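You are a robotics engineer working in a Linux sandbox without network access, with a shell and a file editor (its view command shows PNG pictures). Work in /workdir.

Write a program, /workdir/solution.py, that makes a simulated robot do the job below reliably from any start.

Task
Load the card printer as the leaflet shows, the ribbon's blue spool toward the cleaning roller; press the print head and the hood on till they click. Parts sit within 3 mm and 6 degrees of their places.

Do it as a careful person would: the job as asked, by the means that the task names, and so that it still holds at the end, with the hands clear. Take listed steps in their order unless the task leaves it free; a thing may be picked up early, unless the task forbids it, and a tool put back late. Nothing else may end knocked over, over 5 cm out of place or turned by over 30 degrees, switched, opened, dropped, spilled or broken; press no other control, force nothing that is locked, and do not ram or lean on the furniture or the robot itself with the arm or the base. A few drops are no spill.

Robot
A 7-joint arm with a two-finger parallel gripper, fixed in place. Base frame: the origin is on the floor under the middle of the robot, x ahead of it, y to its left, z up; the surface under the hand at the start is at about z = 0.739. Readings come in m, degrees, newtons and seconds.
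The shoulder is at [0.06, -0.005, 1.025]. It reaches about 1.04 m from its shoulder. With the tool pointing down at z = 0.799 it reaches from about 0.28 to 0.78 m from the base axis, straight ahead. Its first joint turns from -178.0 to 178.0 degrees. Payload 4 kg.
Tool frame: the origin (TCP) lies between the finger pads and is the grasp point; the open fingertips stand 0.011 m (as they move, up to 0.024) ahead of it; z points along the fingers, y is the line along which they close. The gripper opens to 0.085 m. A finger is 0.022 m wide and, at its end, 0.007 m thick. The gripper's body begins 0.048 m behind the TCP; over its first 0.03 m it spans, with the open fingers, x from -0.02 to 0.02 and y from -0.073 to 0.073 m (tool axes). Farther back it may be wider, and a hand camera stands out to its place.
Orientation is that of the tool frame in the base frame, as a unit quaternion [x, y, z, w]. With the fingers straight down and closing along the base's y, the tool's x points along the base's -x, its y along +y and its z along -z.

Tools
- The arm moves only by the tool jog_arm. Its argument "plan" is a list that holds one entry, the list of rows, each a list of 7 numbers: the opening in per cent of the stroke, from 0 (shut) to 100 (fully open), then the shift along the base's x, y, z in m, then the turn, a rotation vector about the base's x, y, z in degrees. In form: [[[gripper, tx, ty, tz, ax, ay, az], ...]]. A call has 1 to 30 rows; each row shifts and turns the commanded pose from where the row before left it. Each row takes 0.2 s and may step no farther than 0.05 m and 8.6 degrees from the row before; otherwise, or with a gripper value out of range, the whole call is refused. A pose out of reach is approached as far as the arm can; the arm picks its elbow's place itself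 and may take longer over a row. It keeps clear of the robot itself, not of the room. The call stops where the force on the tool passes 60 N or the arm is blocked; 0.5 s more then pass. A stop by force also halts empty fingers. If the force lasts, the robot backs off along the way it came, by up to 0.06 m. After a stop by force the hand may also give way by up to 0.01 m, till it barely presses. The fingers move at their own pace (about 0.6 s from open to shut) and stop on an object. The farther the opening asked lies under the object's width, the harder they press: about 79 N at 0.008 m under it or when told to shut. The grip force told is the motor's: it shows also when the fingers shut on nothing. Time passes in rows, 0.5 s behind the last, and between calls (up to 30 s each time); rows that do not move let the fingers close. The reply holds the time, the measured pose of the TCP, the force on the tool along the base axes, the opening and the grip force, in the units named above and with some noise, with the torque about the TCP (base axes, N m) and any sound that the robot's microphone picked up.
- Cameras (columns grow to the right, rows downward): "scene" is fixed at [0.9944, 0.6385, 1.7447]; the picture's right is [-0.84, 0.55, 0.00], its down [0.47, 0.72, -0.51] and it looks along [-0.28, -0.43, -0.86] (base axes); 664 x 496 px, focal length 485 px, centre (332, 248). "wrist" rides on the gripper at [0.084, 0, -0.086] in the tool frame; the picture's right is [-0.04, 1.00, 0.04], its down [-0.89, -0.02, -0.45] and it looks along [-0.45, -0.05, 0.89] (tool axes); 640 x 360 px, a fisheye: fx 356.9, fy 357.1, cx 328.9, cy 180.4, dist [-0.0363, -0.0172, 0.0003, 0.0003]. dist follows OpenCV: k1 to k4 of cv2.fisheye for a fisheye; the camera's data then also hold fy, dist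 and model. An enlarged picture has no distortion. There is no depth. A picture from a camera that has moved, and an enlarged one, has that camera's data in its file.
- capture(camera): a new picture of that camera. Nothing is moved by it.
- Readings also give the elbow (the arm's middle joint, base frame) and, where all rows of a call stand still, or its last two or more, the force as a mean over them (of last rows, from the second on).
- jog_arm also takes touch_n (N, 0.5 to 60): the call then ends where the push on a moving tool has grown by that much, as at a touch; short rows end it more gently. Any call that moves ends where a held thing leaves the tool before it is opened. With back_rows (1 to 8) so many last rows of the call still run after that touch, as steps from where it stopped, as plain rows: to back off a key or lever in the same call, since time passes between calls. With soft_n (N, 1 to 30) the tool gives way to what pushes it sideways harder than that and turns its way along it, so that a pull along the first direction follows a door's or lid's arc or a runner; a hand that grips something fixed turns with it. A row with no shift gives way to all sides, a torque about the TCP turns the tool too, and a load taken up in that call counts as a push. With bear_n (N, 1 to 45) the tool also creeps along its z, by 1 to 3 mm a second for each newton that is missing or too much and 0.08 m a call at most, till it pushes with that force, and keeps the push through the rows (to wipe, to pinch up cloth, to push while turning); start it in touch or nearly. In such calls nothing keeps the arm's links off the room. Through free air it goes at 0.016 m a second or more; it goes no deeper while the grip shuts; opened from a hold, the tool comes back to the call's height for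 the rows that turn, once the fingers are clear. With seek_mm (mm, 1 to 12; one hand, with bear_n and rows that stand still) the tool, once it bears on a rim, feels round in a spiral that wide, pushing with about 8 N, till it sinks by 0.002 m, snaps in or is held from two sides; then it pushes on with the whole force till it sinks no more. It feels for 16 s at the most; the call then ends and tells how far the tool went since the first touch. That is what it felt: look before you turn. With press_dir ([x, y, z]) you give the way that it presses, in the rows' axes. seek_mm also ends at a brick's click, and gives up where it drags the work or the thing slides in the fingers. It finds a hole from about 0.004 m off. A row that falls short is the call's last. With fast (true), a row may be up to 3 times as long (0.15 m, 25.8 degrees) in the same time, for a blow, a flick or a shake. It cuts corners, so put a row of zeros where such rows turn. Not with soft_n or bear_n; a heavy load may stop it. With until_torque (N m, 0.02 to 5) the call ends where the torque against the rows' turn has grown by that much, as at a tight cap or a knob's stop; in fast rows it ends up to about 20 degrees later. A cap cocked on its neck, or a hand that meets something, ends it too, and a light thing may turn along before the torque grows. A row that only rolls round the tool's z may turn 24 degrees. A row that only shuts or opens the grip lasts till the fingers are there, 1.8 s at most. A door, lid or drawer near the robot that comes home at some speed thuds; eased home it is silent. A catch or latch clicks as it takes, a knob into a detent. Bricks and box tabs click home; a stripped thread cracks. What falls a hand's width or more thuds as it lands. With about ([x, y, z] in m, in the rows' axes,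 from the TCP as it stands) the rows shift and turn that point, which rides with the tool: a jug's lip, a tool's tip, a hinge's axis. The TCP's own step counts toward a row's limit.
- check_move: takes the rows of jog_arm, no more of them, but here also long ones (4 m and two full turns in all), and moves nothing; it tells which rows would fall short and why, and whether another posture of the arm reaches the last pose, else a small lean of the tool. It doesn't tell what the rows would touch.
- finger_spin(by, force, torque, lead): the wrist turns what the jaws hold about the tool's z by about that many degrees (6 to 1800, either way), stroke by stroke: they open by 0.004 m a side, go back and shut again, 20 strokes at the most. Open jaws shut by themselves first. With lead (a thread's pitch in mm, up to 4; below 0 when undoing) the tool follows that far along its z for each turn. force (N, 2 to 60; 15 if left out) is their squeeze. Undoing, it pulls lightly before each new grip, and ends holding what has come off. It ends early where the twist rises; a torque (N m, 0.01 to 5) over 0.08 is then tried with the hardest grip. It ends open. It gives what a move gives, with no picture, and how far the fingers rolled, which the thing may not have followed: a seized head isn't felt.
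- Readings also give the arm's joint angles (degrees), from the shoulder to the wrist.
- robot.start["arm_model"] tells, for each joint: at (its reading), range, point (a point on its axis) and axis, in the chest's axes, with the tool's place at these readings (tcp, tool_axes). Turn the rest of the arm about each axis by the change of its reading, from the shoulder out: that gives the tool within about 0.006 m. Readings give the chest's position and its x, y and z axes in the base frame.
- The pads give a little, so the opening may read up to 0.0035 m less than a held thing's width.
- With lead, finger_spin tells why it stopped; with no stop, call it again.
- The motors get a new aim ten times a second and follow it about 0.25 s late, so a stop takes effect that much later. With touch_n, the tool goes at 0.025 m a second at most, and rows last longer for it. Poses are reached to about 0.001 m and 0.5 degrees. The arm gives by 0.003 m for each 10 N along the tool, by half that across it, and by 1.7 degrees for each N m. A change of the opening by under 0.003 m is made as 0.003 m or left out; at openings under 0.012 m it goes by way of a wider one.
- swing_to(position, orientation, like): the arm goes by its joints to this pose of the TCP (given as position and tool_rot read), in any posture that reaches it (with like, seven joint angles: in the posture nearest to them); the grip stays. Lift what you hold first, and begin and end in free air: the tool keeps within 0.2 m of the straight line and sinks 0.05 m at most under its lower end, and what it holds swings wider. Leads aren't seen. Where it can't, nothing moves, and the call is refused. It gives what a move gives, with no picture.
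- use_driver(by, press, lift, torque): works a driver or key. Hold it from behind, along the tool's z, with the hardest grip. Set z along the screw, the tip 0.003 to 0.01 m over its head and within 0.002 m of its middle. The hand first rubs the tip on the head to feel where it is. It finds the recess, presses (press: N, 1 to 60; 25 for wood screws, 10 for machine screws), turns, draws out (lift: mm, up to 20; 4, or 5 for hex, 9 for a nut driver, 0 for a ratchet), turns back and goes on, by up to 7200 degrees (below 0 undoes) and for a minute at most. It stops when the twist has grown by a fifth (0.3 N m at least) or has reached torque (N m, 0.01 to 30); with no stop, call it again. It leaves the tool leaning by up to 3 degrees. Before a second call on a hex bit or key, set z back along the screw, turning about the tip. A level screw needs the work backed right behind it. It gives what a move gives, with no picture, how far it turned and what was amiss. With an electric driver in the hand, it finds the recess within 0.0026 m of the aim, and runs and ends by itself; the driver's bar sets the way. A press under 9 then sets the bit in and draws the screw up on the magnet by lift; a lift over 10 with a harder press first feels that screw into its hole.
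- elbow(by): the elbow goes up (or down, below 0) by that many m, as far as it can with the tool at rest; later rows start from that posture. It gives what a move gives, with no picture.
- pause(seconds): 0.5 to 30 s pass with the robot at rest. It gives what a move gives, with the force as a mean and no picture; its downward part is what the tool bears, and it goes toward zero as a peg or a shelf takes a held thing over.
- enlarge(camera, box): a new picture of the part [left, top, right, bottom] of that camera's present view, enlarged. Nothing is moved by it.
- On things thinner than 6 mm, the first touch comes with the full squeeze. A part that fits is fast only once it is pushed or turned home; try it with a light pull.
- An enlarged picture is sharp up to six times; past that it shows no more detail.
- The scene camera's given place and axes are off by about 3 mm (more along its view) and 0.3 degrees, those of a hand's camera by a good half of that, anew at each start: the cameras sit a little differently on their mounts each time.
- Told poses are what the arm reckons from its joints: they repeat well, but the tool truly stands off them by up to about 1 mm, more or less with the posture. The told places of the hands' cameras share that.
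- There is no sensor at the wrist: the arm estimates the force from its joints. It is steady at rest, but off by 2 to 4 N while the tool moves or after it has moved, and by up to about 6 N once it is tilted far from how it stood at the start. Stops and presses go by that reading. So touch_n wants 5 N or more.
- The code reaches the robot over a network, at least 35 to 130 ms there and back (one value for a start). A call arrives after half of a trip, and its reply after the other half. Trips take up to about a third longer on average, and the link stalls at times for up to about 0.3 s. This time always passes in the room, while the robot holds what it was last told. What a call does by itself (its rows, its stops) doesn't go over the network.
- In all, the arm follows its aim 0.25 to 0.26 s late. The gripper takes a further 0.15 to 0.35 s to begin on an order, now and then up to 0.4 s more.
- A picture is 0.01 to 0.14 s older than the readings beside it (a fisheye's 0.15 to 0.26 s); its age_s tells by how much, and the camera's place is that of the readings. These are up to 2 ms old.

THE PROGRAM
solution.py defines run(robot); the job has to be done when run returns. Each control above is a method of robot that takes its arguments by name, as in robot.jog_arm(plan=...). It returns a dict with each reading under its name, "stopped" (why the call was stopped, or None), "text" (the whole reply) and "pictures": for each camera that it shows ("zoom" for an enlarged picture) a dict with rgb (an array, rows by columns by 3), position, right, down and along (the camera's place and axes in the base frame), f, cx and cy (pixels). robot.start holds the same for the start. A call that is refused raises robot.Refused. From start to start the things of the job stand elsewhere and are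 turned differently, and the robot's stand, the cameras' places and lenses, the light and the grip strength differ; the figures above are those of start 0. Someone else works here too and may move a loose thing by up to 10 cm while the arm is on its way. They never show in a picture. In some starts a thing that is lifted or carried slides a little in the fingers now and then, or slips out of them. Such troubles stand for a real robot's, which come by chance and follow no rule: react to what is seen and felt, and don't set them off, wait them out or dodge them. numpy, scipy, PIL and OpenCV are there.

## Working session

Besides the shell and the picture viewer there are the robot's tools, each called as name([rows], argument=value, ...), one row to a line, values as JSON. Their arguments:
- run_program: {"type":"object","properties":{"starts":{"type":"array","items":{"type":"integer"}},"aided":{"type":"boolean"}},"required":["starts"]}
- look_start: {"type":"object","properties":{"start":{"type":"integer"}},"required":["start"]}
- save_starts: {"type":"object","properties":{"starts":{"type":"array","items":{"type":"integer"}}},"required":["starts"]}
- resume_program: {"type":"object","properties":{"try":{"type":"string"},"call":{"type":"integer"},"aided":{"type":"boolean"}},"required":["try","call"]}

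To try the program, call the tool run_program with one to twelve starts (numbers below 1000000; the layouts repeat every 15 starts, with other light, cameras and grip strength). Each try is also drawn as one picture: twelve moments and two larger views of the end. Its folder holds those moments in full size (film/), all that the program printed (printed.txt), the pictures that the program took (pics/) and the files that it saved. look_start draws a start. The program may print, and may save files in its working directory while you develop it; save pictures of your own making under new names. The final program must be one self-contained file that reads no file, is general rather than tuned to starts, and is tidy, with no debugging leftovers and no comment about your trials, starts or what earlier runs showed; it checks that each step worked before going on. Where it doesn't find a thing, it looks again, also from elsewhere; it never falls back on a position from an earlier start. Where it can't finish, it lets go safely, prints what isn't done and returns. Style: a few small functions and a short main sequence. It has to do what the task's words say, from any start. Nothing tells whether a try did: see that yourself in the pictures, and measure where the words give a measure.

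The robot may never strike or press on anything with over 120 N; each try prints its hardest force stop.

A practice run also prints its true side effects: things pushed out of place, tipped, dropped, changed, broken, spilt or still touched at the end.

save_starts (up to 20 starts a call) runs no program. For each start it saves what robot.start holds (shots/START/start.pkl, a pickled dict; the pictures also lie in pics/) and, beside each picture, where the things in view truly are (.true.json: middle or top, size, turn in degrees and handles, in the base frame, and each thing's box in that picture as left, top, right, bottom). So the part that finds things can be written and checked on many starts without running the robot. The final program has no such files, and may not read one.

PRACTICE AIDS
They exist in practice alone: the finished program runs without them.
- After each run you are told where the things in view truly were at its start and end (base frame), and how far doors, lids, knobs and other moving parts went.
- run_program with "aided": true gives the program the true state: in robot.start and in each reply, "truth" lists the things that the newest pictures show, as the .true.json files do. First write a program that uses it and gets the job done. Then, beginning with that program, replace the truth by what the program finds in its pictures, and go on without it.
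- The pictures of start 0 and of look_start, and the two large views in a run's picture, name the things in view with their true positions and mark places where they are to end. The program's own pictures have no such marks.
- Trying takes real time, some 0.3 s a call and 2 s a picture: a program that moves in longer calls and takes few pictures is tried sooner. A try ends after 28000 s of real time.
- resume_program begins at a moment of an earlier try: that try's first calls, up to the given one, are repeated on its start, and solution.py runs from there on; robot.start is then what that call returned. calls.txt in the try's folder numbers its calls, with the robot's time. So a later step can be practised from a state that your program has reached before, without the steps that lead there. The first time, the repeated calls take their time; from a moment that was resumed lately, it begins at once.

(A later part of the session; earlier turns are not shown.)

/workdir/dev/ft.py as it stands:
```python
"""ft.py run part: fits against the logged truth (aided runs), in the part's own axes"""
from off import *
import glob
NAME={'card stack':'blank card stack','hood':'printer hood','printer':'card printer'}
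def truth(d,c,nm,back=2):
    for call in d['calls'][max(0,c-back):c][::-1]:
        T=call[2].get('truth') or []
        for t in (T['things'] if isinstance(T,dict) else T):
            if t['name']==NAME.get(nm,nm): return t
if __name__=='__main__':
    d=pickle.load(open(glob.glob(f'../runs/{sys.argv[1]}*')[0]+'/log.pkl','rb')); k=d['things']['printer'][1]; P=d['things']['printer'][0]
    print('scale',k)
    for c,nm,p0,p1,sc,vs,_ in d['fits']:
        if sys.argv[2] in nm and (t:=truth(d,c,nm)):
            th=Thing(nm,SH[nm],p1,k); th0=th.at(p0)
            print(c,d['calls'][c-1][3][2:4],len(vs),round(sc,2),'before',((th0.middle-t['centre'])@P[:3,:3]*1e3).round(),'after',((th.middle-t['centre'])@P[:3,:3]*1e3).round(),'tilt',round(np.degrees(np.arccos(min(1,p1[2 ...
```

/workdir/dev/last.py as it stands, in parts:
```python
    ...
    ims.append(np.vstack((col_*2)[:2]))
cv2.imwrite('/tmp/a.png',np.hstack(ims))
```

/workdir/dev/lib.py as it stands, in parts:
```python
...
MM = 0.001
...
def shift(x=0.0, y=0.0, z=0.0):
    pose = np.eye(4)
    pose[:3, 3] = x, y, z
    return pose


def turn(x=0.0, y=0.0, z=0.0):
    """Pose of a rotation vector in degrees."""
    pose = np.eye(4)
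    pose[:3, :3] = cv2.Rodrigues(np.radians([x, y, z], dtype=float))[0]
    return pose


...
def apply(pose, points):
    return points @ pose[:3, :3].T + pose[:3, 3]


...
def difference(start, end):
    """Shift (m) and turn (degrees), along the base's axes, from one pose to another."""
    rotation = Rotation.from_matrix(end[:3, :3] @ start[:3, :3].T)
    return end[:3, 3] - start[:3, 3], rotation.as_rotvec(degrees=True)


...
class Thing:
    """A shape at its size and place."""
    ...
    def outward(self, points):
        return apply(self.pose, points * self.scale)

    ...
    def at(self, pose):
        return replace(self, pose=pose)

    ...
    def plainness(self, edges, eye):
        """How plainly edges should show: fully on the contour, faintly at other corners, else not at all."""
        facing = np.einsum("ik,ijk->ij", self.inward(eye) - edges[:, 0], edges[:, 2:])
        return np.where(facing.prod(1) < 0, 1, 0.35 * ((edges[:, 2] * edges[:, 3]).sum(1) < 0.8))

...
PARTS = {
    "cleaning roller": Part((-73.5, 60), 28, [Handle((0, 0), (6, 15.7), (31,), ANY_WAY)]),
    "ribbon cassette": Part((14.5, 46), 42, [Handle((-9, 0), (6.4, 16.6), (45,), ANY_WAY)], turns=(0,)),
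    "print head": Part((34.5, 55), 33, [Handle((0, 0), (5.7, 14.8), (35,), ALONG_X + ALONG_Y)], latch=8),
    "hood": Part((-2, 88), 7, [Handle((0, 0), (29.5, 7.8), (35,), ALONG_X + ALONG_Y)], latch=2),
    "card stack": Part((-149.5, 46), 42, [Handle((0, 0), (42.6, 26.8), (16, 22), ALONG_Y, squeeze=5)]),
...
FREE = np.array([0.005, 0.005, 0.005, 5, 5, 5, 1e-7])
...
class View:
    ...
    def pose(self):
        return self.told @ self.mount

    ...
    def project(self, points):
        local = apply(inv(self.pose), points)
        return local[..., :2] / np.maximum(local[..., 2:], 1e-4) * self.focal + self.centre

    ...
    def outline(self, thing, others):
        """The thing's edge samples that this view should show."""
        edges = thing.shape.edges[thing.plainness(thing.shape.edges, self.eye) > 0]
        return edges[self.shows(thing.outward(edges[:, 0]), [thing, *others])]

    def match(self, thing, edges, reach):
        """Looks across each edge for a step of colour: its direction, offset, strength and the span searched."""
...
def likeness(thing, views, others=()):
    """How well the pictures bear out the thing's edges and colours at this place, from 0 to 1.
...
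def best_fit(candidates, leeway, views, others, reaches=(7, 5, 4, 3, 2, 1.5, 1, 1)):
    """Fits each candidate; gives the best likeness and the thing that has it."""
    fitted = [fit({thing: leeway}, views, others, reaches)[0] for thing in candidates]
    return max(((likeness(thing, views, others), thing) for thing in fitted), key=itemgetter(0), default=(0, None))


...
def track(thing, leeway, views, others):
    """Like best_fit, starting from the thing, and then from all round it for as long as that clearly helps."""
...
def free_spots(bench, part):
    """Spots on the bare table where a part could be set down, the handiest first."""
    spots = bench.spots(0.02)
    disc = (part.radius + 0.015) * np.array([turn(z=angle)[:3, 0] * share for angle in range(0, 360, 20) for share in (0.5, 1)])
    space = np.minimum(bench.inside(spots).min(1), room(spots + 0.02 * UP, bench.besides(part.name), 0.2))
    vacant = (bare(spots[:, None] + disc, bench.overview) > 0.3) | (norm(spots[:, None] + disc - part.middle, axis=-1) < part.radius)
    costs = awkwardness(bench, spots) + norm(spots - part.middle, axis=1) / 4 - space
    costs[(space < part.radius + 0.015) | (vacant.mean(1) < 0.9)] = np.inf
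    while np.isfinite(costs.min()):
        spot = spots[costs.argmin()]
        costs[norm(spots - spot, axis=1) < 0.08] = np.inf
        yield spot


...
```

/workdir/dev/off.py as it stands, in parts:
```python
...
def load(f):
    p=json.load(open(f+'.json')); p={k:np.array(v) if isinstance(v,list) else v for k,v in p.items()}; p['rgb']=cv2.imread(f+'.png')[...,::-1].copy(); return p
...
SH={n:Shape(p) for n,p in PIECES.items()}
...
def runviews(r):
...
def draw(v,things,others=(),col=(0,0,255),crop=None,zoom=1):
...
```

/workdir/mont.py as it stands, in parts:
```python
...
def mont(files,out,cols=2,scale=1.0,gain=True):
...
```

```bash
cd /workdir/dev; export OMP_NUM_THREADS=1; N=roller Z=640 python3 - <<'EOF'
from off import *
s,d,V=runviews('039_start69'); ims=[]
for v in V: v.mount=d['mounts'][v.camera]
for c,nm,p0,p1,sc,vs,oth in d['fits']:
    if c in (50,59,63,258) and 'roller' in nm:
        O=[Thing(n,SH[n],*x) for n,x in oth.items()]; v=V[vs[0]]
        for p in ((p0,p1) if c!=50 else ()):
            t=Thing(nm,SH[nm],p,d['things']['printer'][1])
            im=draw(v,[t],O,crop=90,zoom=3.5); cv2.putText(im,f'{c} {likeness(t,[v],O):.2f}',(3,14),0,.45,(0,255,255),1); ims.append(im[:,140:490])
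mont(ims,'/tmp/a.png',4,1,False)
print(V[18].size,V[18].focal)
EOF
```

```text
[640 640] 298.6
```

View /tmp/a.png

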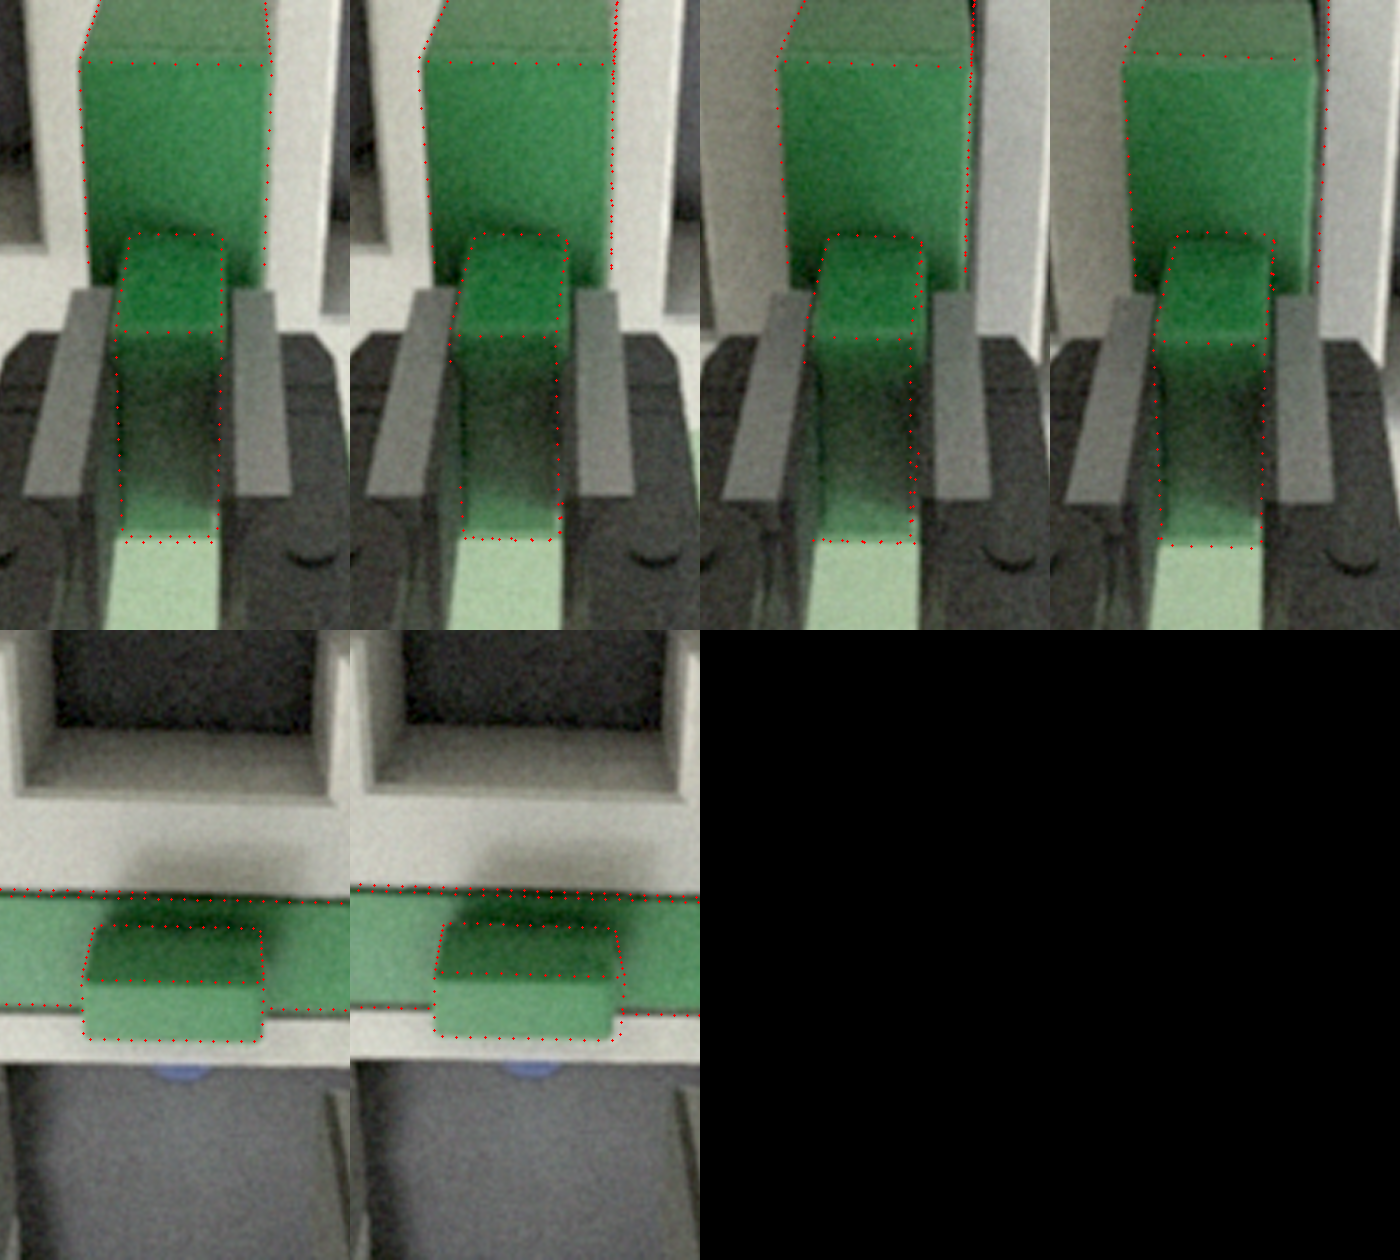

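```bash
cd /workdir/dev; export OMP_NUM_THREADS=1; cat > sl.py <<'EOF'
"""in-hand sightings of aided runs, as chains from the pick"""
from ft import *
import os
def chains(run):
    d=pickle.load(open(run+'/log.pkl','rb')); out=[]; picked=False
    for c,nm,p0,p1,sc,vs,oth in d['fits']:
        st=d['calls'][c-1][3]
        if 'pick' in st: picked=True
        if 'sight_load' in st and nm in PARTS:
            if picked or not out: out.append([]); picked=False
            out[-1].append(dict(c=c,nm=nm,p0=p0,p1=p1,sc=sc,vs=vs,oth=oth,t=truth(d,c,nm),tp=truth(d,c,'printer',60),ins='insert' in st,tool=d['views'][vs[0]][1]))
    return d,out
RUNS=[r for r in sorted(glob.glob('/workdir/runs/0[3-9]*')) if os.path.exists(r+'/log.pkl') and 'AUDIT roller' in open(r+'/printed.txt').read()]
if __name__=='__main__':
    print(len(RUNS),[r[-11:] for r in RUNS])
    for r in RUNS:
        d,C=chains(r); k=d['things']['printer'][1]
        for ch in C:
            h=inv(ch[0]['tool'])@ch[0]['p0']; row=[]
            for f in ch[:2]:
                if not f['t']: continue
                t=Thing(f['nm'],SH[f['nm']],f['tool']@h,k); e=(f['t']['centre']-t.middle)*1e3
                row.append((e,e@f['tool'][:3,:3],f['t']['tilt']-np.degrees(np.arccos(min(1,t.pose[2,2]))),np.degrees(np.arccos(min(1,-f['tool'][2,2])))))
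            if row and max(norm(x[0]) for x in row)>2.8: print(r[-11:],ch[0]['c'],ch[0]['nm'][-7:],*[f"| z{x[0][2]:.0f} tool{x[1].round()} dt{x[2]:.0f}" for x in row],f'tilt{row[0][3]:.0f}')
        print(r[-11:],len(C))
EOF
python3 sl.py
```

```text
32 ['032_start46', '032_start47', '032_start49', '32_start905', '32_start906', '32_start910', '033_start50', '033_start51', '033_start52', '033_start53', '033_start54', '033_start55', '036_start55', '036_start56', '036_start57', '036_start58', '036_start59', '036_start60', '037_start55', '037_start56', '038_start61', '038_start62', '038_start63', '038_start64', '038_start65', '038_start66', '039_start67', '039_start68', '039_start69', '039_start70', '039_start71', '039_start72']
032_start46 377  weight | z2 tool[ 2. -1. -2.] dt-0 | z1 tool[ 2. -1. -1.] dt-0 tilt0
032_start46 10
032_start47 271 catcher | z-4 tool[0. 0. 4.] dt-0 | z-4 tool[-0. -0.  4.] dt-0 tilt1
032_start47 7
032_start49 8
32_start905 189 nt head | z3 tool[ 1. -0. -3.] dt2 | z3 tool[ 1. -0. -2.] dt-0 tilt0
32_start905 8
32_start906 90 assette | z1 tool[1. 2. 0.] dt-0 | z0 tool[1. 3. 1.] dt-1 tilt30
32_start906 199 nt head | z3 tool[ 1.  1. -3.] dt-0 | z3 tool[ 1.  2. -3.] dt1 tilt1
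32_start906 9
32_start910 10
033_start50 90 assette | z-4 tool[-0. -0.  4.] dt-0 | z-3 tool[-0. -0.  3.] dt-0 tilt0
033_start50 252 d stack | z-3 tool[ 2. -0.  2.] dt-0 | z-2 tool[2. 0. 2.] dt-0 tilt5
033_start50 9
033_start51 9
033_start52 93 assette | z-4 tool[-3.  0.  3.] dt1 | z-4 tool[-3.  0.  3.] dt-2 tilt30
033_start52 146 nt head | z-0 tool[1. 1. 2.] dt7 | z-11 tool[-7.  0.  9.] dt-3 tilt50
033_start52 8
033_start53 56  roller | z-6 tool[-0. -0.  6.] dt-0 | z-6 tool[ 0. -0.  6.] dt1 tilt0
033_start53 208 hood | z-14 tool[-0.  0. 14.] dt-0 | z-15 tool[-0.  0. 15.] dt0 tilt0
033_start53 8
033_start54 91 assette | z-3 tool[-3. -1.  2.] dt2 tilt55
033_start54 287  weight | z-3 tool[ 1. -0.  3.] dt-0 | z-3 tool[ 0. -0.  3.] dt0 tilt0
033_start54 10
033_start55 94 assette | z-1 tool[1. 1. 3.] dt-0 tilt60
033_start55 143 assette | z-10 tool[-2. -1. 10.] dt4 | z-10 tool[-2. -1. 10.] dt-4 tilt5
033_start55 209 nt head | z4 tool[ 4.  1. -1.] dt5 tilt60
033_start55 364  weight | z-2 tool[-0. -2.  2.] dt-0 | z-1 tool[-0. -2.  1.] dt0 tilt35
033_start55 400 catcher | z-10 tool[-1.  1. 11.] dt6 | z-11 tool[-1.  0. 11.] dt-0 tilt27
033_start55 650 catcher | z-3 tool[-3.  0. -1.] dt170 tilt70
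033_start55 773 catcher | z-3 tool[1. 1. 3.] dt-0 | z-2 tool[1. 1. 2.] dt1 tilt45
033_start55 16
036_start55 1
036_start56 120 assette | z-3 tool[-1. -0.  3.] dt2 tilt45
036_start56 243 hood | z-6 tool[ 0. -0.  6.] dt-0 | z-5 tool[ 0. -1.  5.] dt-0 tilt5
036_start56 9
036_start57 7
036_start58 282 nt head | z-14 tool[ 0. -1. 14.] dt-0 | z-14 tool[ 0. -0. 14.] dt0 tilt0
036_start58 10
036_start59 8
036_start60 297 catcher | z-7 tool[-2.  0.  7.] dt1 | z-7 tool[-1.  0.  7.] dt0 tilt10
036_start60 7
037_start55 0
037_start56 0
038_start61 10
038_start62 108 assette | z-13 tool[ 2.  0. 13.] dt-0 | z-13 tool[ 2. -0. 13.] dt-0 tilt0
038_start62 290 catcher | z-16 tool[ 1.  1. 16.] dt-0 | z-16 tool[ 1.  1. 16.] dt-0 tilt0
038_start62 8
038_start63 8
038_start64 136 nt head | z-7 tool[ 6. -0.  4.] dt1 | z-7 tool[ 6. -1.  4.] dt-1 tilt45
038_start64 173 hood | z-6 tool[-1. -1.  6.] dt-0 | z-6 tool[-2. -1.  6.] dt0 tilt0
038_start64 7
038_start65 9
038_start66 8
039_start67 7
039_start68 8
039_start69 151  roller | z-8 tool[ 0. -1.  8.] dt-0 | z-7 tool[ 0. -1.  7.] dt0 tilt0
039_start69 308 assette | z-4 tool[-3. -0.  2.] dt2 tilt55
039_start69 436  roller | z-4 tool[-0.  0.  4.] dt2 | z-4 tool[-0. -0.  4.] dt-2 tilt0
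039_start69 521  roller | z-2 tool[-2.  2.  2.] dt2 | z-2 tool[-2.  2.  2.] dt-0 tilt0
039_start69 6
039_start70 13
039_start71 145 assette | z-5 tool[-0. -0.  5.] dt-0 | z-5 tool[-1. -0.  5.] dt-0 tilt0
039_start71 348 catcher | z-6 tool[-2. -0.  5.] dt1 | z-5 tool[-1. -1.  5.] dt1 tilt15
039_start71 9
039_start72 88 assette | z-11 tool[-5. -1. 10.] dt-0 | z-11 tool[-5. -0. 10.] dt0 tilt25
039_start72 247 d stack | z-9 tool[-1. -0.  9.] dt-0 | z-9 tool[ 0. -0.  9.] dt0 tilt5
039_start72 7
```

```bash
cd /workdir/dev; export OMP_NUM_THREADS=1; cat > sl2.py <<'EOF'
from sl import *
SAG=np.array([0.0003,0.0003,0.005,0.3,0.3,1,1e-7])
par=int(sys.argv[1]); rows=[]
for r in RUNS[par::2]:
    d,C=chains(r); k=d['things']['printer'][1]
    if not C: continue
    s,_,V=runviews(r)
    for v in V: v.mount=d['mounts'][v.camera]
    for ch in C:
        h=inv(ch[0]['tool'])@ch[0]['p0']
        for j,f in enumerate(ch):
            if not f['t']: continue
            O=[Thing(n,SH[n],*x) for n,x in f['oth'].items()]; P=[o for o in O if o.name=='printer'][0]
            t=Thing(f['nm'],SH[f['nm']],f['tool']@h,k)
            row=dict(run=r[-11:],c=f['c'],nm=f['nm'],j=j,ins=f['ins'],t=f['t'],tp=f['tp'],P=P.pose,k=k,prior=t.pose)
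            for n in (1,2):
                W=[V[i] for i in f['vs'][:n]]
                for key,L in (('sag',SAG),('free',FREE)):
                    sc,x=track(t,L,W,O); row[key,n]=(sc,x.pose)
                    if key=='sag': sc,x=track(x,FREE,W,O); row['sagfree',n]=(sc,x.pose)
            rows.append(row)
            for i in f['vs']: V[i].__dict__.pop('paints',None)
pickle.dump(rows,open(f'/tmp/sl{par}.pkl','wb'))
EOF
time (python3 sl2.py 0 & python3 sl2.py 1; wait)
```

```text
Still running in the background as job /tmp/bash_jobs.1000/e1c3debd2791 (pid 11295).
```

```bash
cd /workdir/dev; export OMP_NUM_THREADS=1; cat > sl3.py <<'EOF'
from off import *
R=[x for p in (0,1) for x in pickle.load(open(f'/tmp/sl{p}.pkl','rb'))]
def err(r,T):
    t=Thing(r['nm'],SH[r['nm']],T,r['k']); e=t.middle-r['t']['centre']
    if r['tp'] and r['ins']: e=e-(Thing('p',SH['printer'],r['P'],r['k']).middle-r['tp']['centre'])*(1,1,0)
    return norm(e[:2])*1e3,abs(e[2])*1e3,abs(np.degrees(np.arccos(min(1,T[2,2])))-r['t']['tilt'])
def choose(r,n,a,b,c,alt='free'):
    s0,T0=r['sag',n]; s1,T1=r[alt,n]; t=Thing(r['nm'],SH[r['nm']],T0,r['k'])
    way,rot=norm(t.at(T1).middle-t.middle)*1e3,norm(difference(T0,T1)[1])
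    return T1 if s1>s0*(1+min(c,way/a+rot/b))+.005 else T0
def rep(name,R,f):
    E=np.array([err(r,f(r)) for r in R]); m=E[:,0]+.4*E[:,2]
    print(f'{name:26s} lat {E[:,0].mean():.2f} z {E[:,1].mean():.2f} tilt {E[:,2].mean():.2f}  n>2.5 {(m>2.5).sum()} n>3.5 {(m>3.5).sum()} n>5 {(m>5).sum()} z>3.5 {(E[:,1]>3.5).sum()}')
if __name__=='__main__':
  for sel,nm in ((lambda r:r['ins'] and r['j']<2,'insert first two'),(lambda r:r['ins'] and r['j']>=2,'insert later'),(lambda r:not r['ins'],'set down')):
    Q=[r for r in R if sel(r) and r['t']['tilt']<100]; print(nm,len(Q)); rep('prior',Q,lambda r:r['prior'])
    for n in (1,2):
        for k in ('sag','free','sagfree'): rep(f'{k}{n}',Q,lambda r:r[k,n][1])
        for p in ((25,50,9),(15,25,9),(15,25,.3),(.1,.1,.15),(.1,.1,.25),(.1,.1,.4)): rep(f'choose{n} {p}',Q,lambda r:choose(r,n,*p,'sagfree'))
EOF
python3 sl3.py
```

```text
insert first two 411
prior                      lat 1.12 z 1.40 tilt 0.46  n>2.5 19 n>3.5 11 n>5 5 z>3.5 39
sag1                       lat 1.03 z 0.99 tilt 0.51  n>2.5 18 n>3.5 10 n>5 5 z>3.5 6
free1                      lat 1.12 z 0.99 tilt 0.80  n>2.5 26 n>3.5 12 n>5 8 z>3.5 7
sagfree1                   lat 1.09 z 0.99 tilt 0.75  n>2.5 21 n>3.5 9 n>5 6 z>3.5 7
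choose1 (25, 50, 9)        lat 1.03 z 0.98 tilt 0.46  n>2.5 9 n>3.5 6 n>5 5 z>3.5 5
choose1 (15, 25, 9)        lat 1.02 z 0.98 tilt 0.48  n>2.5 13 n>3.5 7 n>5 4 z>3.5 5
choose1 (15, 25, 0.3)      lat 1.02 z 0.99 tilt 0.46  n>2.5 11 n>3.5 6 n>5 5 z>3.5 5
choose1 (0.1, 0.1, 0.15)   lat 1.03 z 0.99 tilt 0.41  n>2.5 10 n>3.5 6 n>5 6 z>3.5 6
choose1 (0.1, 0.1, 0.25)   lat 1.02 z 0.98 tilt 0.42  n>2.5 10 n>3.5 5 n>5 5 z>3.5 5
choose1 (0.1, 0.1, 0.4)    lat 1.02 z 0.96 tilt 0.45  n>2.5 13 n>3.5 7 n>5 5 z>3.5 5
sag2                       lat 0.93 z 0.87 tilt 0.50  n>2.5 16 n>3.5 8 n>5 6 z>3.5 5
free2                      lat 0.92 z 0.74 tilt 0.60  n>2.5 12 n>3.5 7 n>5 6 z>3.5 4
sagfree2                   lat 0.90 z 0.68 tilt 0.59  n>2.5 10 n>3.5 6 n>5 5 z>3.5 1
choose2 (25, 50, 9)        lat 0.89 z 0.69 tilt 0.45  n>2.5 8 n>3.5 6 n>5 4 z>3.5 0
choose2 (15, 25, 9)        lat 0.91 z 0.75 tilt 0.45  n>2.5 11 n>3.5 6 n>5 4 z>3.5 2
choose2 (15, 25, 0.3)      lat 0.90 z 0.70 tilt 0.44  n>2.5 9 n>3.5 6 n>5 4 z>3.5 0
choose2 (0.1, 0.1, 0.15)   lat 0.91 z 0.71 tilt 0.42  n>2.5 10 n>3.5 7 n>5 5 z>3.5 1
choose2 (0.1, 0.1, 0.25)   lat 0.91 z 0.71 tilt 0.43  n>2.5 9 n>3.5 6 n>5 4 z>3.5 0
choose2 (0.1, 0.1, 0.4)    lat 0.91 z 0.71 tilt 0.45  n>2.5 10 n>3.5 6 n>5 4 z>3.5 0
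insert later 8
prior                      lat 13.08 z 5.58 tilt 3.90  n>2.5 6 n>3.5 6 n>5 5 z>3.5 5
sag1                       lat 13.16 z 3.27 tilt 3.92  n>2.5 6 n>3.5 6 n>5 5 z>3.5 3
free1                      lat 12.90 z 4.20 tilt 3.54  n>2.5 6 n>3.5 5 n>5 4 z>3.5 4
sagfree1                   lat 12.97 z 3.51 tilt 3.10  n>2.5 6 n>3.5 6 n>5 5 z>3.5 2
choose1 (25, 50, 9)        lat 12.91 z 3.50 tilt 3.00  n>2.5 6 n>3.5 6 n>5 5 z>3.5 2
choose1 (15, 25, 9)        lat 13.14 z 3.78 tilt 3.01  n>2.5 6 n>3.5 6 n>5 5 z>3.5 3
choose1 (15, 25, 0.3)      lat 12.95 z 3.45 tilt 3.22  n>2.5 6 n>3.5 6 n>5 5 z>3.5 2
choose1 (0.1, 0.1, 0.15)   lat 12.91 z 3.50 tilt 3.00  n>2.5 6 n>3.5 6 n>5 5 z>3.5 2
choose1 (0.1, 0.1, 0.25)   lat 12.95 z 3.45 tilt 3.22  n>2.5 6 n>3.5 6 n>5 5 z>3.5 2
choose1 (0.1, 0.1, 0.4)    lat 12.96 z 3.19 tilt 2.44  n>2.5 6 n>3.5 6 n>5 5 z>3.5 3
sag2                       lat 13.10 z 3.32 tilt 3.88  n>2.5 6 n>3.5 6 n>5 5 z>3.5 2
free2                      lat 12.38 z 3.05 tilt 2.44  n>2.5 6 n>3.5 5 n>5 4 z>3.5 3
sagfree2                   lat 12.78 z 2.88 tilt 2.65  n>2.5 6 n>3.5 6 n>5 5 z>3.5 1
choose2 (25, 50, 9)        lat 12.59 z 3.15 tilt 2.66  n>2.5 6 n>3.5 6 n>5 5 z>3.5 1
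choose2 (15, 25, 9)        lat 12.82 z 3.43 tilt 2.67  n>2.5 6 n>3.5 6 n>5 5 z>3.5 2
choose2 (15, 25, 0.3)      lat 12.63 z 3.10 tilt 2.88  n>2.5 6 n>3.5 6 n>5 5 z>3.5 1
choose2 (0.1, 0.1, 0.15)   lat 12.59 z 3.15 tilt 2.66  n>2.5 6 n>3.5 6 n>5 5 z>3.5 1
choose2 (0.1, 0.1, 0.25)   lat 12.63 z 3.10 tilt 2.88  n>2.5 6 n>3.5 6 n>5 5 z>3.5 1
choose2 (0.1, 0.1, 0.4)    lat 12.67 z 3.37 tilt 2.27  n>2.5 6 n>3.5 6 n>5 5 z>3.5 2
set down 48
prior                      lat 1.31 z 1.90 tilt 1.89  n>2.5 8 n>3.5 5 n>5 3 z>3.5 8
sag1                       lat 1.22 z 1.57 tilt 1.87  n>2.5 8 n>3.5 5 n>5 3 z>3.5 5
free1                      lat 1.27 z 1.47 tilt 1.14  n>2.5 7 n>3.5 3 n>5 2 z>3.5 2
sagfree1                   lat 1.19 z 1.28 tilt 1.01  n>2.5 6 n>3.5 3 n>5 1 z>3.5 1
choose1 (25, 50, 9)        lat 1.10 z 1.32 tilt 1.13  n>2.5 4 n>3.5 3 n>5 1 z>3.5 3
choose1 (15, 25, 9)        lat 1.11 z 1.38 tilt 1.41  n>2.5 6 n>3.5 4 n>5 1 z>3.5 3
choose1 (15, 25, 0.3)      lat 1.11 z 1.38 tilt 1.41  n>2.5 6 n>3.5 4 n>5 1 z>3.5 3
choose1 (0.1, 0.1, 0.15)   lat 1.10 z 1.23 tilt 1.17  n>2.5 4 n>3.5 3 n>5 1 z>3.5 2
choose1 (0.1, 0.1, 0.25)   lat 1.12 z 1.35 tilt 1.46  n>2.5 7 n>3.5 4 n>5 1 z>3.5 3
choose1 (0.1, 0.1, 0.4)    lat 1.11 z 1.40 tilt 1.54  n>2.5 7 n>3.5 4 n>5 2 z>3.5 3
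sag2                       lat 1.25 z 1.39 tilt 1.83  n>2.5 6 n>3.5 4 n>5 2 z>3.5 3
free2                      lat 1.19 z 0.97 tilt 0.98  n>2.5 6 n>3.5 1 n>5 1 z>3.5 2
sagfree2                   lat 1.06 z 1.04 tilt 0.94  n>2.5 5 n>3.5 1 n>5 1 z>3.5 1
choose2 (25, 50, 9)        lat 1.02 z 1.09 tilt 1.00  n>2.5 4 n>3.5 1 n>5 0 z>3.5 1
choose2 (15, 25, 9)        lat 1.18 z 1.22 tilt 1.38  n>2.5 4 n>3.5 3 n>5 1 z>3.5 2
choose2 (15, 25, 0.3)      lat 1.02 z 1.17 tilt 1.15  n>2.5 4 n>3.5 2 n>5 0 z>3.5 1
choose2 (0.1, 0.1, 0.15)   lat 1.00 z 1.12 tilt 0.95  n>2.5 5 n>3.5 1 n>5 0 z>3.5 1
choose2 (0.1, 0.1, 0.25)   lat 1.00 z 1.16 tilt 1.20  n>2.5 5 n>3.5 1 n>5 0 z>3.5 1
choose2 (0.1, 0.1, 0.4)    lat 1.01 z 1.21 tilt 1.41  n>2.5 5 n>3.5 2 n>5 0 z>3.5 1
```

```bash
cd /workdir/dev; export OMP_NUM_THREADS=1; python3 - <<'EOF'
from sl3 import *
for r in R:
    es=[err(r,choose(r,n,25,50,9,'sagfree')) for n in (1,2)]
    if max(e[0]+.4*e[2] for e in es)>2.5: print(r['run'],r['c'],r['nm'][-7:],r['j'],int(r['ins']),'prior',np.round(err(r,r['prior'])),*[np.round(e) for e in es],*[f"{r[k,2][0]:.2f}" for k in ('sag','sagfree','free')],np.round(err(r,r['free',2][1])))
EOF
cat > sc.py <<'EOF'
from sl import *
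SAG=np.array([0.0003,0.0003,0.005,0.3,0.3,1,1e-7])
par=int(sys.argv[1]); rows=[]
for r in RUNS[par::2]:
    s,d,V=runviews(r); k=d['things']['printer'][1]
    for v in V: v.mount=d['mounts'][v.camera]
    for c,nm,p0,p1,sc,vs,oth in d['fits']:
        st=d['calls'][c-1][3]
        if nm in PARTS and ('check_seat' in st or 'review' in st) and (tr:=truth(d,c,nm)):
            O=[Thing(n,SH[n],*x) for n,x in oth.items()]; P=[o for o in O if o.name=='printer'][0]
            t=Thing(nm,SH[nm],p0,k); x,z=np.multiply(PARTS[nm].seat,MM*k)
            seat=min((P.pose@shift(x,0,z)@turn(z=w) for w in PARTS[nm].turns),key=lambda S:norm(difference(S,p0)[1]))
            row=dict(run=r[-11:],c=c,nm=nm,rev='review' in st,t=tr,tp=truth(d,c,'printer',60),P=P.pose,k=k,prior=p0,seat=seat,old=(sc,p1))
            for n in (1,2):
                W=[V[i] for i in vs[:n]]
                s1,a=track(t,FREE,W,O) if n==1 else (sc,t.at(p1)); row['free',n]=(s1,a.pose)
                s0,a=best_fit([t.at(seat)],FREE/10,W,O,(2,1.5,1,1)); row['seat',n]=(s0,a.pose)
            rows.append(row)
            for i in vs: V[i].__dict__.pop('paints',None)
pickle.dump(rows,open(f'/tmp/sc{par}.pkl','wb'))
EOF
time (python3 sc.py 0 & python3 sc.py 1; wait)
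cat > sc2.py <<'EOF'
from off import *
R=[x for p in (0,1) for x in pickle.load(open(f'/tmp/sc{p}.pkl','rb'))]; print(len(R))
for r in R:
    t=Thing(r['nm'],SH[r['nm']],r['seat'],r['k']); P,T=r['tp'],r['t']
    e=apply(inv(turn(z=P['yaw'])),np.array(T['centre'])-P['centre'])+(0,0,P['size'][2]/2-t.shape.size[2]*r['k']/2)-np.array([PARTS[r['nm']].seat[0],0,PARTS[r['nm']].seat[1]])*MM*r['k']
    D=lambda X:(norm(t.at(X).middle-t.middle)*1e3,norm(difference(t.pose,X)[1]))
    ds=[D(r['free',n][1]) for n in (1,2)]
    if norm(e)>.0025 or T['tilt']>1 or max(max(a/3,b/6) for a,b in ds)>.9:
        print(r['run'],r['c'],r['nm'][-7:],'rev' if r['rev'] else '','true',(e*1e3).round(),T['tilt'],*[f"| {ds[n-1][0]:.1f}mm {ds[n-1][1]:.0f}d free {r['free',n][0]:.2f} seat {r['seat',n][0]:.2f}" for n in (1,2)])
EOF
python3 sc2.py
```

```text
033_start52 175 nt head 2 0 prior [10.  6. 14.] [9. 0. 5.] [2. 2. 3.] 0.27 0.53 0.37 [ 9.  4. 11.]
036_start59 149 nt head 0 1 prior [1. 1. 7.] [1. 1. 1.] [1. 0. 7.] 0.52 0.57 0.58 [0. 1. 6.]
036_start59 153 nt head 1 1 prior [2. 1. 7.] [1. 0. 1.] [2. 1. 7.] 0.49 0.55 0.54 [2. 2. 7.]
039_start69 151  roller 0 1 prior [1. 8. 0.] [1. 1. 5.] [1. 1. 5.] 0.43 0.57 0.54 [2. 3. 3.]
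039_start69 174  roller 2 1 prior [3. 8. 5.] [1. 3. 7.] [1. 3. 7.] 0.38 0.50 0.46 [1. 4. 6.]
039_start69 191  roller 3 1 prior [3. 8. 7.] [ 4.  1. 10.] [ 4.  1. 10.] 0.33 0.43 0.47 [1. 4. 9.]
039_start69 217  roller 4 0 prior [5. 7. 9.] [ 1.  3. 10.] [1. 2. 0.] 0.21 0.69 0.68 [1. 2. 0.]
039_start69 493  roller 3 0 prior [1. 4. 6.] [1. 0. 6.] [1. 0. 6.] 0.49 0.53 0.54 [1. 1. 1.]
32_start905 189 nt head 0 1 prior [2. 3. 2.] [2. 2. 2.] [1. 0. 0.] 0.38 0.42 0.41 [1. 0. 1.]
033_start55 209 nt head 0 0 prior [2. 4. 5.] [2. 1. 0.] [3. 0. 0.] 0.45 0.58 0.56 [2. 0. 0.]
033_start55 238 nt head 0 1 prior [2. 0. 0.] [3. 0. 1.] [3. 1. 0.] 0.67 0.65 0.66 [3. 0. 1.]
033_start55 330 d stack 1 1 prior [2. 1. 0.] [3. 0. 0.] [2. 0. 0.] 0.58 0.64 0.63 [2. 0. 0.]
033_start55 400 catcher 0 1 prior [ 2. 10.  6.] [ 5. 20.  5.] [1. 2. 1.] 0.17 0.60 0.59 [1. 2. 1.]
033_start55 455 catcher 2 1 prior [23. 10. 12.] [20.  4.  3.] [18.  1.  2.] 0.12 0.46 0.46 [19.  0.  1.]
033_start55 472 catcher 3 1 prior [26. 14.  4.] [26. 14.  1.] [26. 17.  1.] 0.20 0.42 0.37 [26. 15.  1.]
033_start55 491 catcher 4 0 prior [ 1. 14. 11.] [ 1. 15.  7.] [ 0. 18. 11.] 0.19 0.20 0.26 [ 0. 11.  7.]
033_start55 540 catcher 0 1 prior [27.  1.  0.] [28.  2.  1.] [27.  1.  0.] 0.59 0.58 0.58 [28.  1.  0.]
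033_start55 544 catcher 1 1 prior [28.  1.  0.] [29.  3.  1.] [28.  2.  0.] 0.55 0.58 0.58 [28.  1.  0.]
033_start55 554 catcher 2 1 prior [26.  1.  1.] [26.  3.  1.] [26.  1.  0.] 0.57 0.56 0.59 [26.  0.  0.]
033_start55 564 catcher 3 1 prior [23.  1.  0.] [23.  2.  1.] [23.  2.  0.] 0.54 0.58 0.58 [24.  0.  0.]
033_start55 650 catcher 0 0 prior [  2.   3. 170.] [  1.   2. 159.] [  2.   0. 161.] 0.14 0.34 0.34 [  2.   0. 161.]
033_start55 773 catcher 0 1 prior [11.  3.  0.] [11.  2.  0.] [11.  2.  0.] 0.65 0.62 0.65 [11.  2.  0.]
033_start55 777 catcher 1 1 prior [6. 2. 1.] [6. 1. 1.] [6. 1. 1.] 0.62 0.66 0.66 [6. 1. 1.]
204
032_start46 72  roller  true [0. 0. 0.] 0 | 4.5mm 2d free 0.72 seat 0.64 | 0.5mm 1d free 0.73 seat 0.69
032_start49 70  roller  true [ 1.  0. -0.] 0 | 5.5mm 1d free 0.71 seat 0.72 | 0.5mm 1d free 0.72 seat 0.75
032_start49 213 d stack  true [ 0.  1. -0.] 0 | 1.6mm 3d free 0.75 seat 0.63 | 3.4mm 4d free 0.67 seat 0.48
32_start906 149  roller rev true [-0.  1.  1.] 0 | 3.3mm 1d free 0.66 seat 0.50 | 1.0mm 1d free 0.70 seat 0.58
033_start50 71  roller  true [ 1. -1.  1.] 0 | 5.7mm 2d free 0.64 seat 0.64 | 0.3mm 2d free 0.74 seat 0.69
033_start50 322  weight  true [ 1. -2.  1.] 0 | 1.0mm 3d free 0.83 seat 0.86 | 1.6mm 1d free 0.78 seat 0.82
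033_start52 72  roller  true [ 0. -0.  0.] 0 | 4.8mm 2d free 0.60 seat 0.63 | 0.2mm 1d free 0.69 seat 0.71
033_start52 128  roller rev true [ 1. -1.  0.] 0 | 4.9mm 2d free 0.62 seat 0.45 | 2.3mm 2d free 0.64 seat 0.51
033_start52 189  roller rev true [ 0. -0.  0.] 0 | 5.8mm 1d free 0.63 seat 0.45 | 1.9mm 1d free 0.61 seat 0.53
033_start54 71  roller  true [0. 0. 1.] 0 | 4.6mm 3d free 0.56 seat 0.48 | 0.7mm 1d free 0.63 seat 0.62
033_start54 265 d stack  true [-1.  1. -0.] 0 | 3.0mm 2d free 0.64 seat 0.69 | 1.6mm 3d free 0.70 seat 0.75
033_start54 305  weight  true [0. 1. 1.] 0 | 3.7mm 0d free 0.76 seat 0.45 | 4.4mm 2d free 0.65 seat 0.45
036_start55 72  roller  true [ 1. -1.  1.] 0 | 5.7mm 1d free 0.68 seat 0.63 | 1.4mm 3d free 0.58 seat 0.59
036_start55 92  roller rev true [ 1. -1.  1.] 0 | 9.4mm 1d free 0.73 seat 0.38 | 1.1mm 3d free 0.63 seat 0.48
036_start55 122  roller rev true [ 1. -1.  1.] 0 | 2.9mm 2d free 0.64 seat 0.46 | 0.5mm 4d free 0.60 seat 0.49
036_start55 252  roller rev true [ 1. -1.  1.] 0 | 3.0mm 2d free 0.69 seat 0.52 | 0.4mm 3d free 0.60 seat 0.56
036_start57 67  roller  true [0. 0. 1.] 0 | 4.9mm 3d free 0.65 seat 0.62 | 0.4mm 1d free 0.73 seat 0.71
036_start59 73  roller  true [-0. -0. -0.] 0 | 5.3mm 4d free 0.68 seat 0.78 | 1.0mm 3d free 0.76 seat 0.74
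036_start59 284 d stack  true [-1. -1.  0.] 0 | 5.7mm 2d free 0.81 seat 0.65 | 1.5mm 1d free 0.77 seat 0.73
036_start59 321  weight  true [0. 0. 1.] 0 | 2.6mm 3d free 0.80 seat 0.81 | 2.9mm 2d free 0.74 seat 0.71
038_start61 70  roller  true [0. 0. 0.] 0 | 5.8mm 1d free 0.52 seat 0.61 | 0.6mm 1d free 0.73 seat 0.67
038_start63 75  roller  true [-0. -1.  0.] 0 | 5.8mm 2d free 0.56 seat 0.55 | 0.1mm 1d free 0.73 seat 0.73
038_start63 99  roller rev true [-0. -1.  0.] 0 | 4.5mm 1d free 0.69 seat 0.57 | 2.2mm 0d free 0.70 seat 0.59
038_start63 294  weight  true [-1. -2.  1.] 0 | 3.6mm 1d free 0.63 seat 0.59 | 1.5mm 2d free 0.61 seat 0.63
038_start65 78  roller  true [ 0. -1.  1.] 0 | 4.3mm 3d free 0.67 seat 0.61 | 0.5mm 1d free 0.74 seat 0.71
039_start67 72  roller  true [ 0. -0.  0.] 0 | 5.5mm 2d free 0.67 seat 0.73 | 0.4mm 0d free 0.77 seat 0.78
039_start69 258  roller  true [-0.  1.  1.] 0 | 6.3mm 5d free 0.48 seat 0.61 | 6.3mm 5d free 0.48 seat 0.61
039_start69 341  roller rev true [-0.  1.  1.] 0 | 3.5mm 3d free 0.65 seat 0.60 | 3.5mm 3d free 0.65 seat 0.60
039_start69 357  roller rev true [-0.  1.  1.] 0 | 4.2mm 4d free 0.63 seat 0.59 | 4.2mm 4d free 0.63 seat 0.59
039_start69 392  roller rev true [-0.  1.  1.] 0 | 4.8mm 3d free 0.66 seat 0.58 | 4.8mm 3d free 0.66 seat 0.58
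039_start69 535  roller  true [-0. -1.  1.] 0 | 5.7mm 3d free 0.50 seat 0.60 | 5.7mm 3d free 0.50 seat 0.60
039_start71 67  roller  true [ 0. -0. -0.] 0 | 4.2mm 3d free 0.56 seat 0.54 | 0.9mm 1d free 0.59 seat 0.64
039_start71 368 catcher  true [-1. -1. -0.] 0 | 3.0mm 4d free 0.73 seat 0.56 | 2.3mm 1d free 0.63 seat 0.68
032_start47 73  roller  true [ 0.  0. -0.] 0 | 5.3mm 1d free 0.67 seat 0.52 | 0.5mm 2d free 0.67 seat 0.68
32_start905 69  roller  true [ 0. -1.  1.] 0 | 6.0mm 2d free 0.60 seat 0.47 | 1.0mm 1d free 0.63 seat 0.67
32_start905 121  roller rev true [ 0. -1.  1.] 0 | 5.0mm 0d free 0.77 seat 0.62 | 2.0mm 2d free 0.62 seat 0.53
32_start905 174  roller rev true [ 0. -1.  1.] 0 | 5.0mm 0d free 0.75 seat 0.65 | 0.2mm 1d free 0.59 seat 0.53
32_start910 72  roller  true [1. 0. 1.] 0 | 6.8mm 2d free 0.62 seat 0.56 | 0.9mm 2d free 0.78 seat 0.74
033_start51 87  roller  true [0. 1. 1.] 0 | 2.7mm 1d free 0.70 seat 0.66 | 0.4mm 0d free 0.70 seat 0.68
033_start51 232  roller rev true [0. 1. 1.] 0 | 2.3mm 1d free 0.55 seat 0.34 | 3.0mm 1d free 0.70 seat 0.54
033_start51 250  roller rev true [0. 1. 1.] 0 | 2.4mm 1d free 0.55 seat 0.32 | 2.9mm 1d free 0.68 seat 0.53
033_start53 68  roller  true [0. 0. 0.] 0 | 3.9mm 3d free 0.45 seat 0.40 | 0.4mm 2d free 0.56 seat 0.59
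033_start55 72  roller  true [ 1. -1.  1.] 0 | 5.6mm 2d free 0.70 seat 0.70 | 1.5mm 1d free 0.69 seat 0.63
033_start55 376  weight  true [ 0. -2.  2.] 0 | 2.0mm 1d free 0.78 seat 0.71 | 1.7mm 1d free 0.73 seat 0.62
033_start55 506  weight rev true [ 1. -1.  2.] 0 | 5.0mm 2d free 0.06 seat 0.01 | 9.3mm 1d free 0.38 seat 0.09
033_start55 523  weight rev true [ 1. -1.  2.] 0 | 22.0mm 3d free 0.32 seat 0.01 | 9.4mm 2d free 0.34 seat 0.08
033_start55 629  weight rev true [ 1. -1.  2.] 0 | 1.2mm 7d free 0.41 seat 0.27 | 2.6mm 2d free 0.83 seat 0.69
033_start55 707  weight rev true [ 1. -1.  2.] 0 | 4.2mm 7d free 0.25 seat 0.11 | 1.2mm 2d free 0.29 seat 0.30
033_start55 757  weight rev true [ 1. -1.  2.] 0 | 5.1mm 12d free 0.37 seat 0.06 | 0.7mm 1d free 0.26 seat 0.27
036_start56 73  roller  true [-1. -0. -0.] 0 | 5.1mm 1d free 0.70 seat 0.64 | 0.4mm 0d free 0.70 seat 0.71
036_start56 133  roller rev true [-1. -0. -0.] 0 | 4.0mm 1d free 0.66 seat 0.59 | 0.3mm 1d free 0.71 seat 0.68
036_start58 73  roller  true [ 0. -1.  0.] 0 | 3.7mm 1d free 0.58 seat 0.55 | 0.8mm 3d free 0.64 seat 0.53
036_start58 162  roller rev true [ 0. -1.  0.] 0 | 5.2mm 1d free 0.70 seat 0.49 | 1.6mm 1d free 0.73 seat 0.67
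036_start58 186  roller rev true [ 0. -1.  0.] 0 | 5.2mm 1d free 0.70 seat 0.58 | 2.0mm 1d free 0.72 seat 0.71
036_start58 215  roller rev true [ 0. -1.  0.] 0 | 5.5mm 1d free 0.77 seat 0.65 | 1.4mm 1d free 0.73 seat 0.71
036_start58 264  roller rev true [ 0. -1.  0.] 0 | 3.1mm 2d free 0.70 seat 0.61 | 0.9mm 1d free 0.75 seat 0.72
036_start58 398  weight  true [ 0. -1.  1.] 0 | 4.5mm 1d free 0.78 seat 0.82 | 0.5mm 1d free 0.79 seat 0.81
036_start60 68  roller  true [-0.  0.  0.] 0 | 4.6mm 2d free 0.71 seat 0.72 | 0.6mm 0d free 0.77 seat 0.75
036_start60 274  weight  true [-0.  1.  1.] 0 | 3.7mm 1d free 0.76 seat 0.69 | 1.5mm 2d free 0.69 seat 0.68
038_start62 69  roller  true [ 0.  0. -0.] 0 | 6.1mm 1d free 0.74 seat 0.60 | 0.7mm 1d free 0.75 seat 0.69
038_start62 91  roller rev true [ 0.  0. -0.] 0 | 5.6mm 3d free 0.60 seat 0.53 | 1.6mm 4d free 0.60 seat 0.49
038_start62 267  weight  true [-1.  0.  1.] 0 | 4.7mm 2d free 0.69 seat 0.77 | 1.0mm 1d free 0.73 seat 0.68
038_start64 75  roller  true [-0.  1.  0.] 0 | 7.8mm 5d free 0.56 seat 0.63 | 1.1mm 1d free 0.78 seat 0.77
038_start64 276  weight  true [1. 1. 1.] 0 | 4.8mm 2d free 0.67 seat 0.57 | 1.9mm 3d free 0.61 seat 0.61
038_start66 68  roller  true [-1.  1.  1.] 0 | 8.1mm 1d free 0.50 seat 0.43 | 1.3mm 2d free 0.68 seat 0.64
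038_start66 88  roller rev true [-1.  1.  1.] 0 | 9.1mm 4d free 0.66 seat 0.52 | 1.4mm 5d free 0.61 seat 0.52
038_start66 288  weight  true [-0.  2.  1.] 0 | 2.9mm 3d free 0.68 seat 0.59 | 1.4mm 1d free 0.72 seat 0.65
039_start68 68  roller  true [ 1. -0.  0.] 0 | 4.2mm 3d free 0.56 seat 0.43 | 0.9mm 3d free 0.66 seat 0.58
039_start70 69  roller  true [ 0. -1.  1.] 0 | 5.0mm 1d free 0.69 seat 0.56 | 1.0mm 1d free 0.78 seat 0.68
039_start70 289 d stack  true [-1. -2.  0.] 0 | 4.7mm 1d free 0.66 seat 0.73 | 3.3mm 2d free 0.76 seat 0.78
039_start70 329 d stack  true [ 0. -1.  0.] 0 | 3.9mm 2d free 0.62 seat 0.72 | 1.7mm 3d free 0.72 seat 0.78
039_start70 366  weight  true [ 0. -1.  1.] 0 | 3.1mm 1d free 0.82 seat 0.37 | 3.8mm 2d free 0.75 seat 0.39
039_start70 467 catcher  true [-1. -1.  1.] 0 | 1.1mm 6d free 0.69 seat 0.74 | 0.8mm 1d free 0.72 seat 0.77
039_start72 67  roller  true [0. 0. 0.] 0 | 4.9mm 3d free 0.62 seat 0.45 | 0.7mm 2d free 0.69 seat 0.62
039_start72 151  roller rev true [0. 0. 0.] 0 | 3.2mm 1d free 0.69 seat 0.64 | 1.7mm 1d free 0.74 seat 0.71
real	2m11.872s
user	3m44.718s
sys	0m4.220s
```

```bash
cd /workdir/dev; export OMP_NUM_THREADS=1; python3 - <<'EOF'
from sl3 import *
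s,d,V=runviews('039_start69'); ims=[]
for v in V: v.mount=d['mounts'][v.camera]
for r in R:
    if r['run']=='039_start69' and r['ins']: print(r['c'],*[f"{k} {r[k,1][0]:.2f} {np.round(err(r,r[k,1][1]))}" for k in ('sag','sagfree')])
    if r['run']=='039_start69' and r['c'] in (151,155):
        c,nm,p0,p1,sc,vs,oth=[f for f in d['fits'] if f[0]==r['c']][0]
        O=[Thing(n,SH[n],*x) for n,x in oth.items()]; v=V[vs[0]]
        for k in ('sag','sagfree'):
            t=Thing(nm,SH[nm],r[k,1][1],r['k']); o=v.outline(t,O); _,off,st,span=v.match(t,o,MM); h=st*(abs(off)<.6*span); w=np.maximum(h,t.plainness(o,v.eye))
            print('   ',k,len(o),h.sum().round(),w.sum().round(),likeness(t,[v],O)/(h.sum()/(w.sum()+10)))
            im=cv2.imread(v.file); im=np.clip((im/np.percentile(im,99.5))**.7*255,0,255).astype(np.uint8); im=cv2.resize(im,None,fx=3,fy=3,interpolation=cv2.INTER_CUBIC)
            for q,hh in zip((v.project(t.outward(o[:,0]))+.5)*3,h): cv2.circle(im,tuple(q.astype(int).tolist()),1,(255,255,0) if hh>.5 else (0,0,255),-1)
            x,y=(v.project(t.middle)*3).astype(int); ims.append(im[y-400:y+330,x-160:x+160])
mont(ims,'/tmp/a.png',4,1,False)
Q=[r for r in R if r['ins'] and r['j']==1]; B=[r for r in Q if np.allclose(r['free',1][1],r['free',2][1],atol=2e-4)]
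print(len(Q),[(r['run'],r['nm'][-6:]) for r in B])
EOF
```

```text
59 sag 0.53 [0. 1. 0.] sagfree 0.61 [1. 0. 4.]
63 sag 0.56 [0. 2. 0.] sagfree 0.58 [1. 1. 1.]
83 sag 0.53 [1. 0. 0.] sagfree 0.50 [1. 0. 1.]
151 sag 0.43 [1. 2. 0.] sagfree 0.57 [1. 1. 5.]
    sag 133 77.0 127.0 0.762969722787114
    sagfree 159 110.0 139.0 0.7679461013989269
155 sag 0.55 [0. 2. 1.] sagfree 0.56 [0. 1. 0.]
    sag 135 93.0 127.0 0.8172409690647836
    sagfree 155 101.0 140.0 0.8347071605325653
174 sag 0.38 [3. 6. 5.] sagfree 0.50 [1. 3. 7.]
191 sag 0.33 [3. 0. 7.] sagfree 0.43 [ 4.  1. 10.]
246 sag 0.38 [1. 1. 0.] sagfree 0.38 [0. 1. 0.]
250 sag 0.38 [0. 1. 0.] sagfree 0.38 [0. 2. 0.]
436 sag 0.49 [1. 1. 2.] sagfree 0.67 [0. 1. 2.]
440 sag 0.49 [1. 1. 2.] sagfree 0.58 [5. 4. 1.]
457 sag 0.47 [1. 1. 2.] sagfree 0.59 [1. 1. 0.]
521 sag 0.26 [2. 2. 2.] sagfree 0.40 [1. 2. 0.]
525 sag 0.29 [2. 2. 0.] sagfree 0.41 [1. 2. 1.]
204 [('039_start69', 'roller'), ('039_start69', 'roller'), ('039_start69', 'roller'), ('039_start69', 'roller'), ('039_start69', 'roller'), ('039_start72', 't head')]
```

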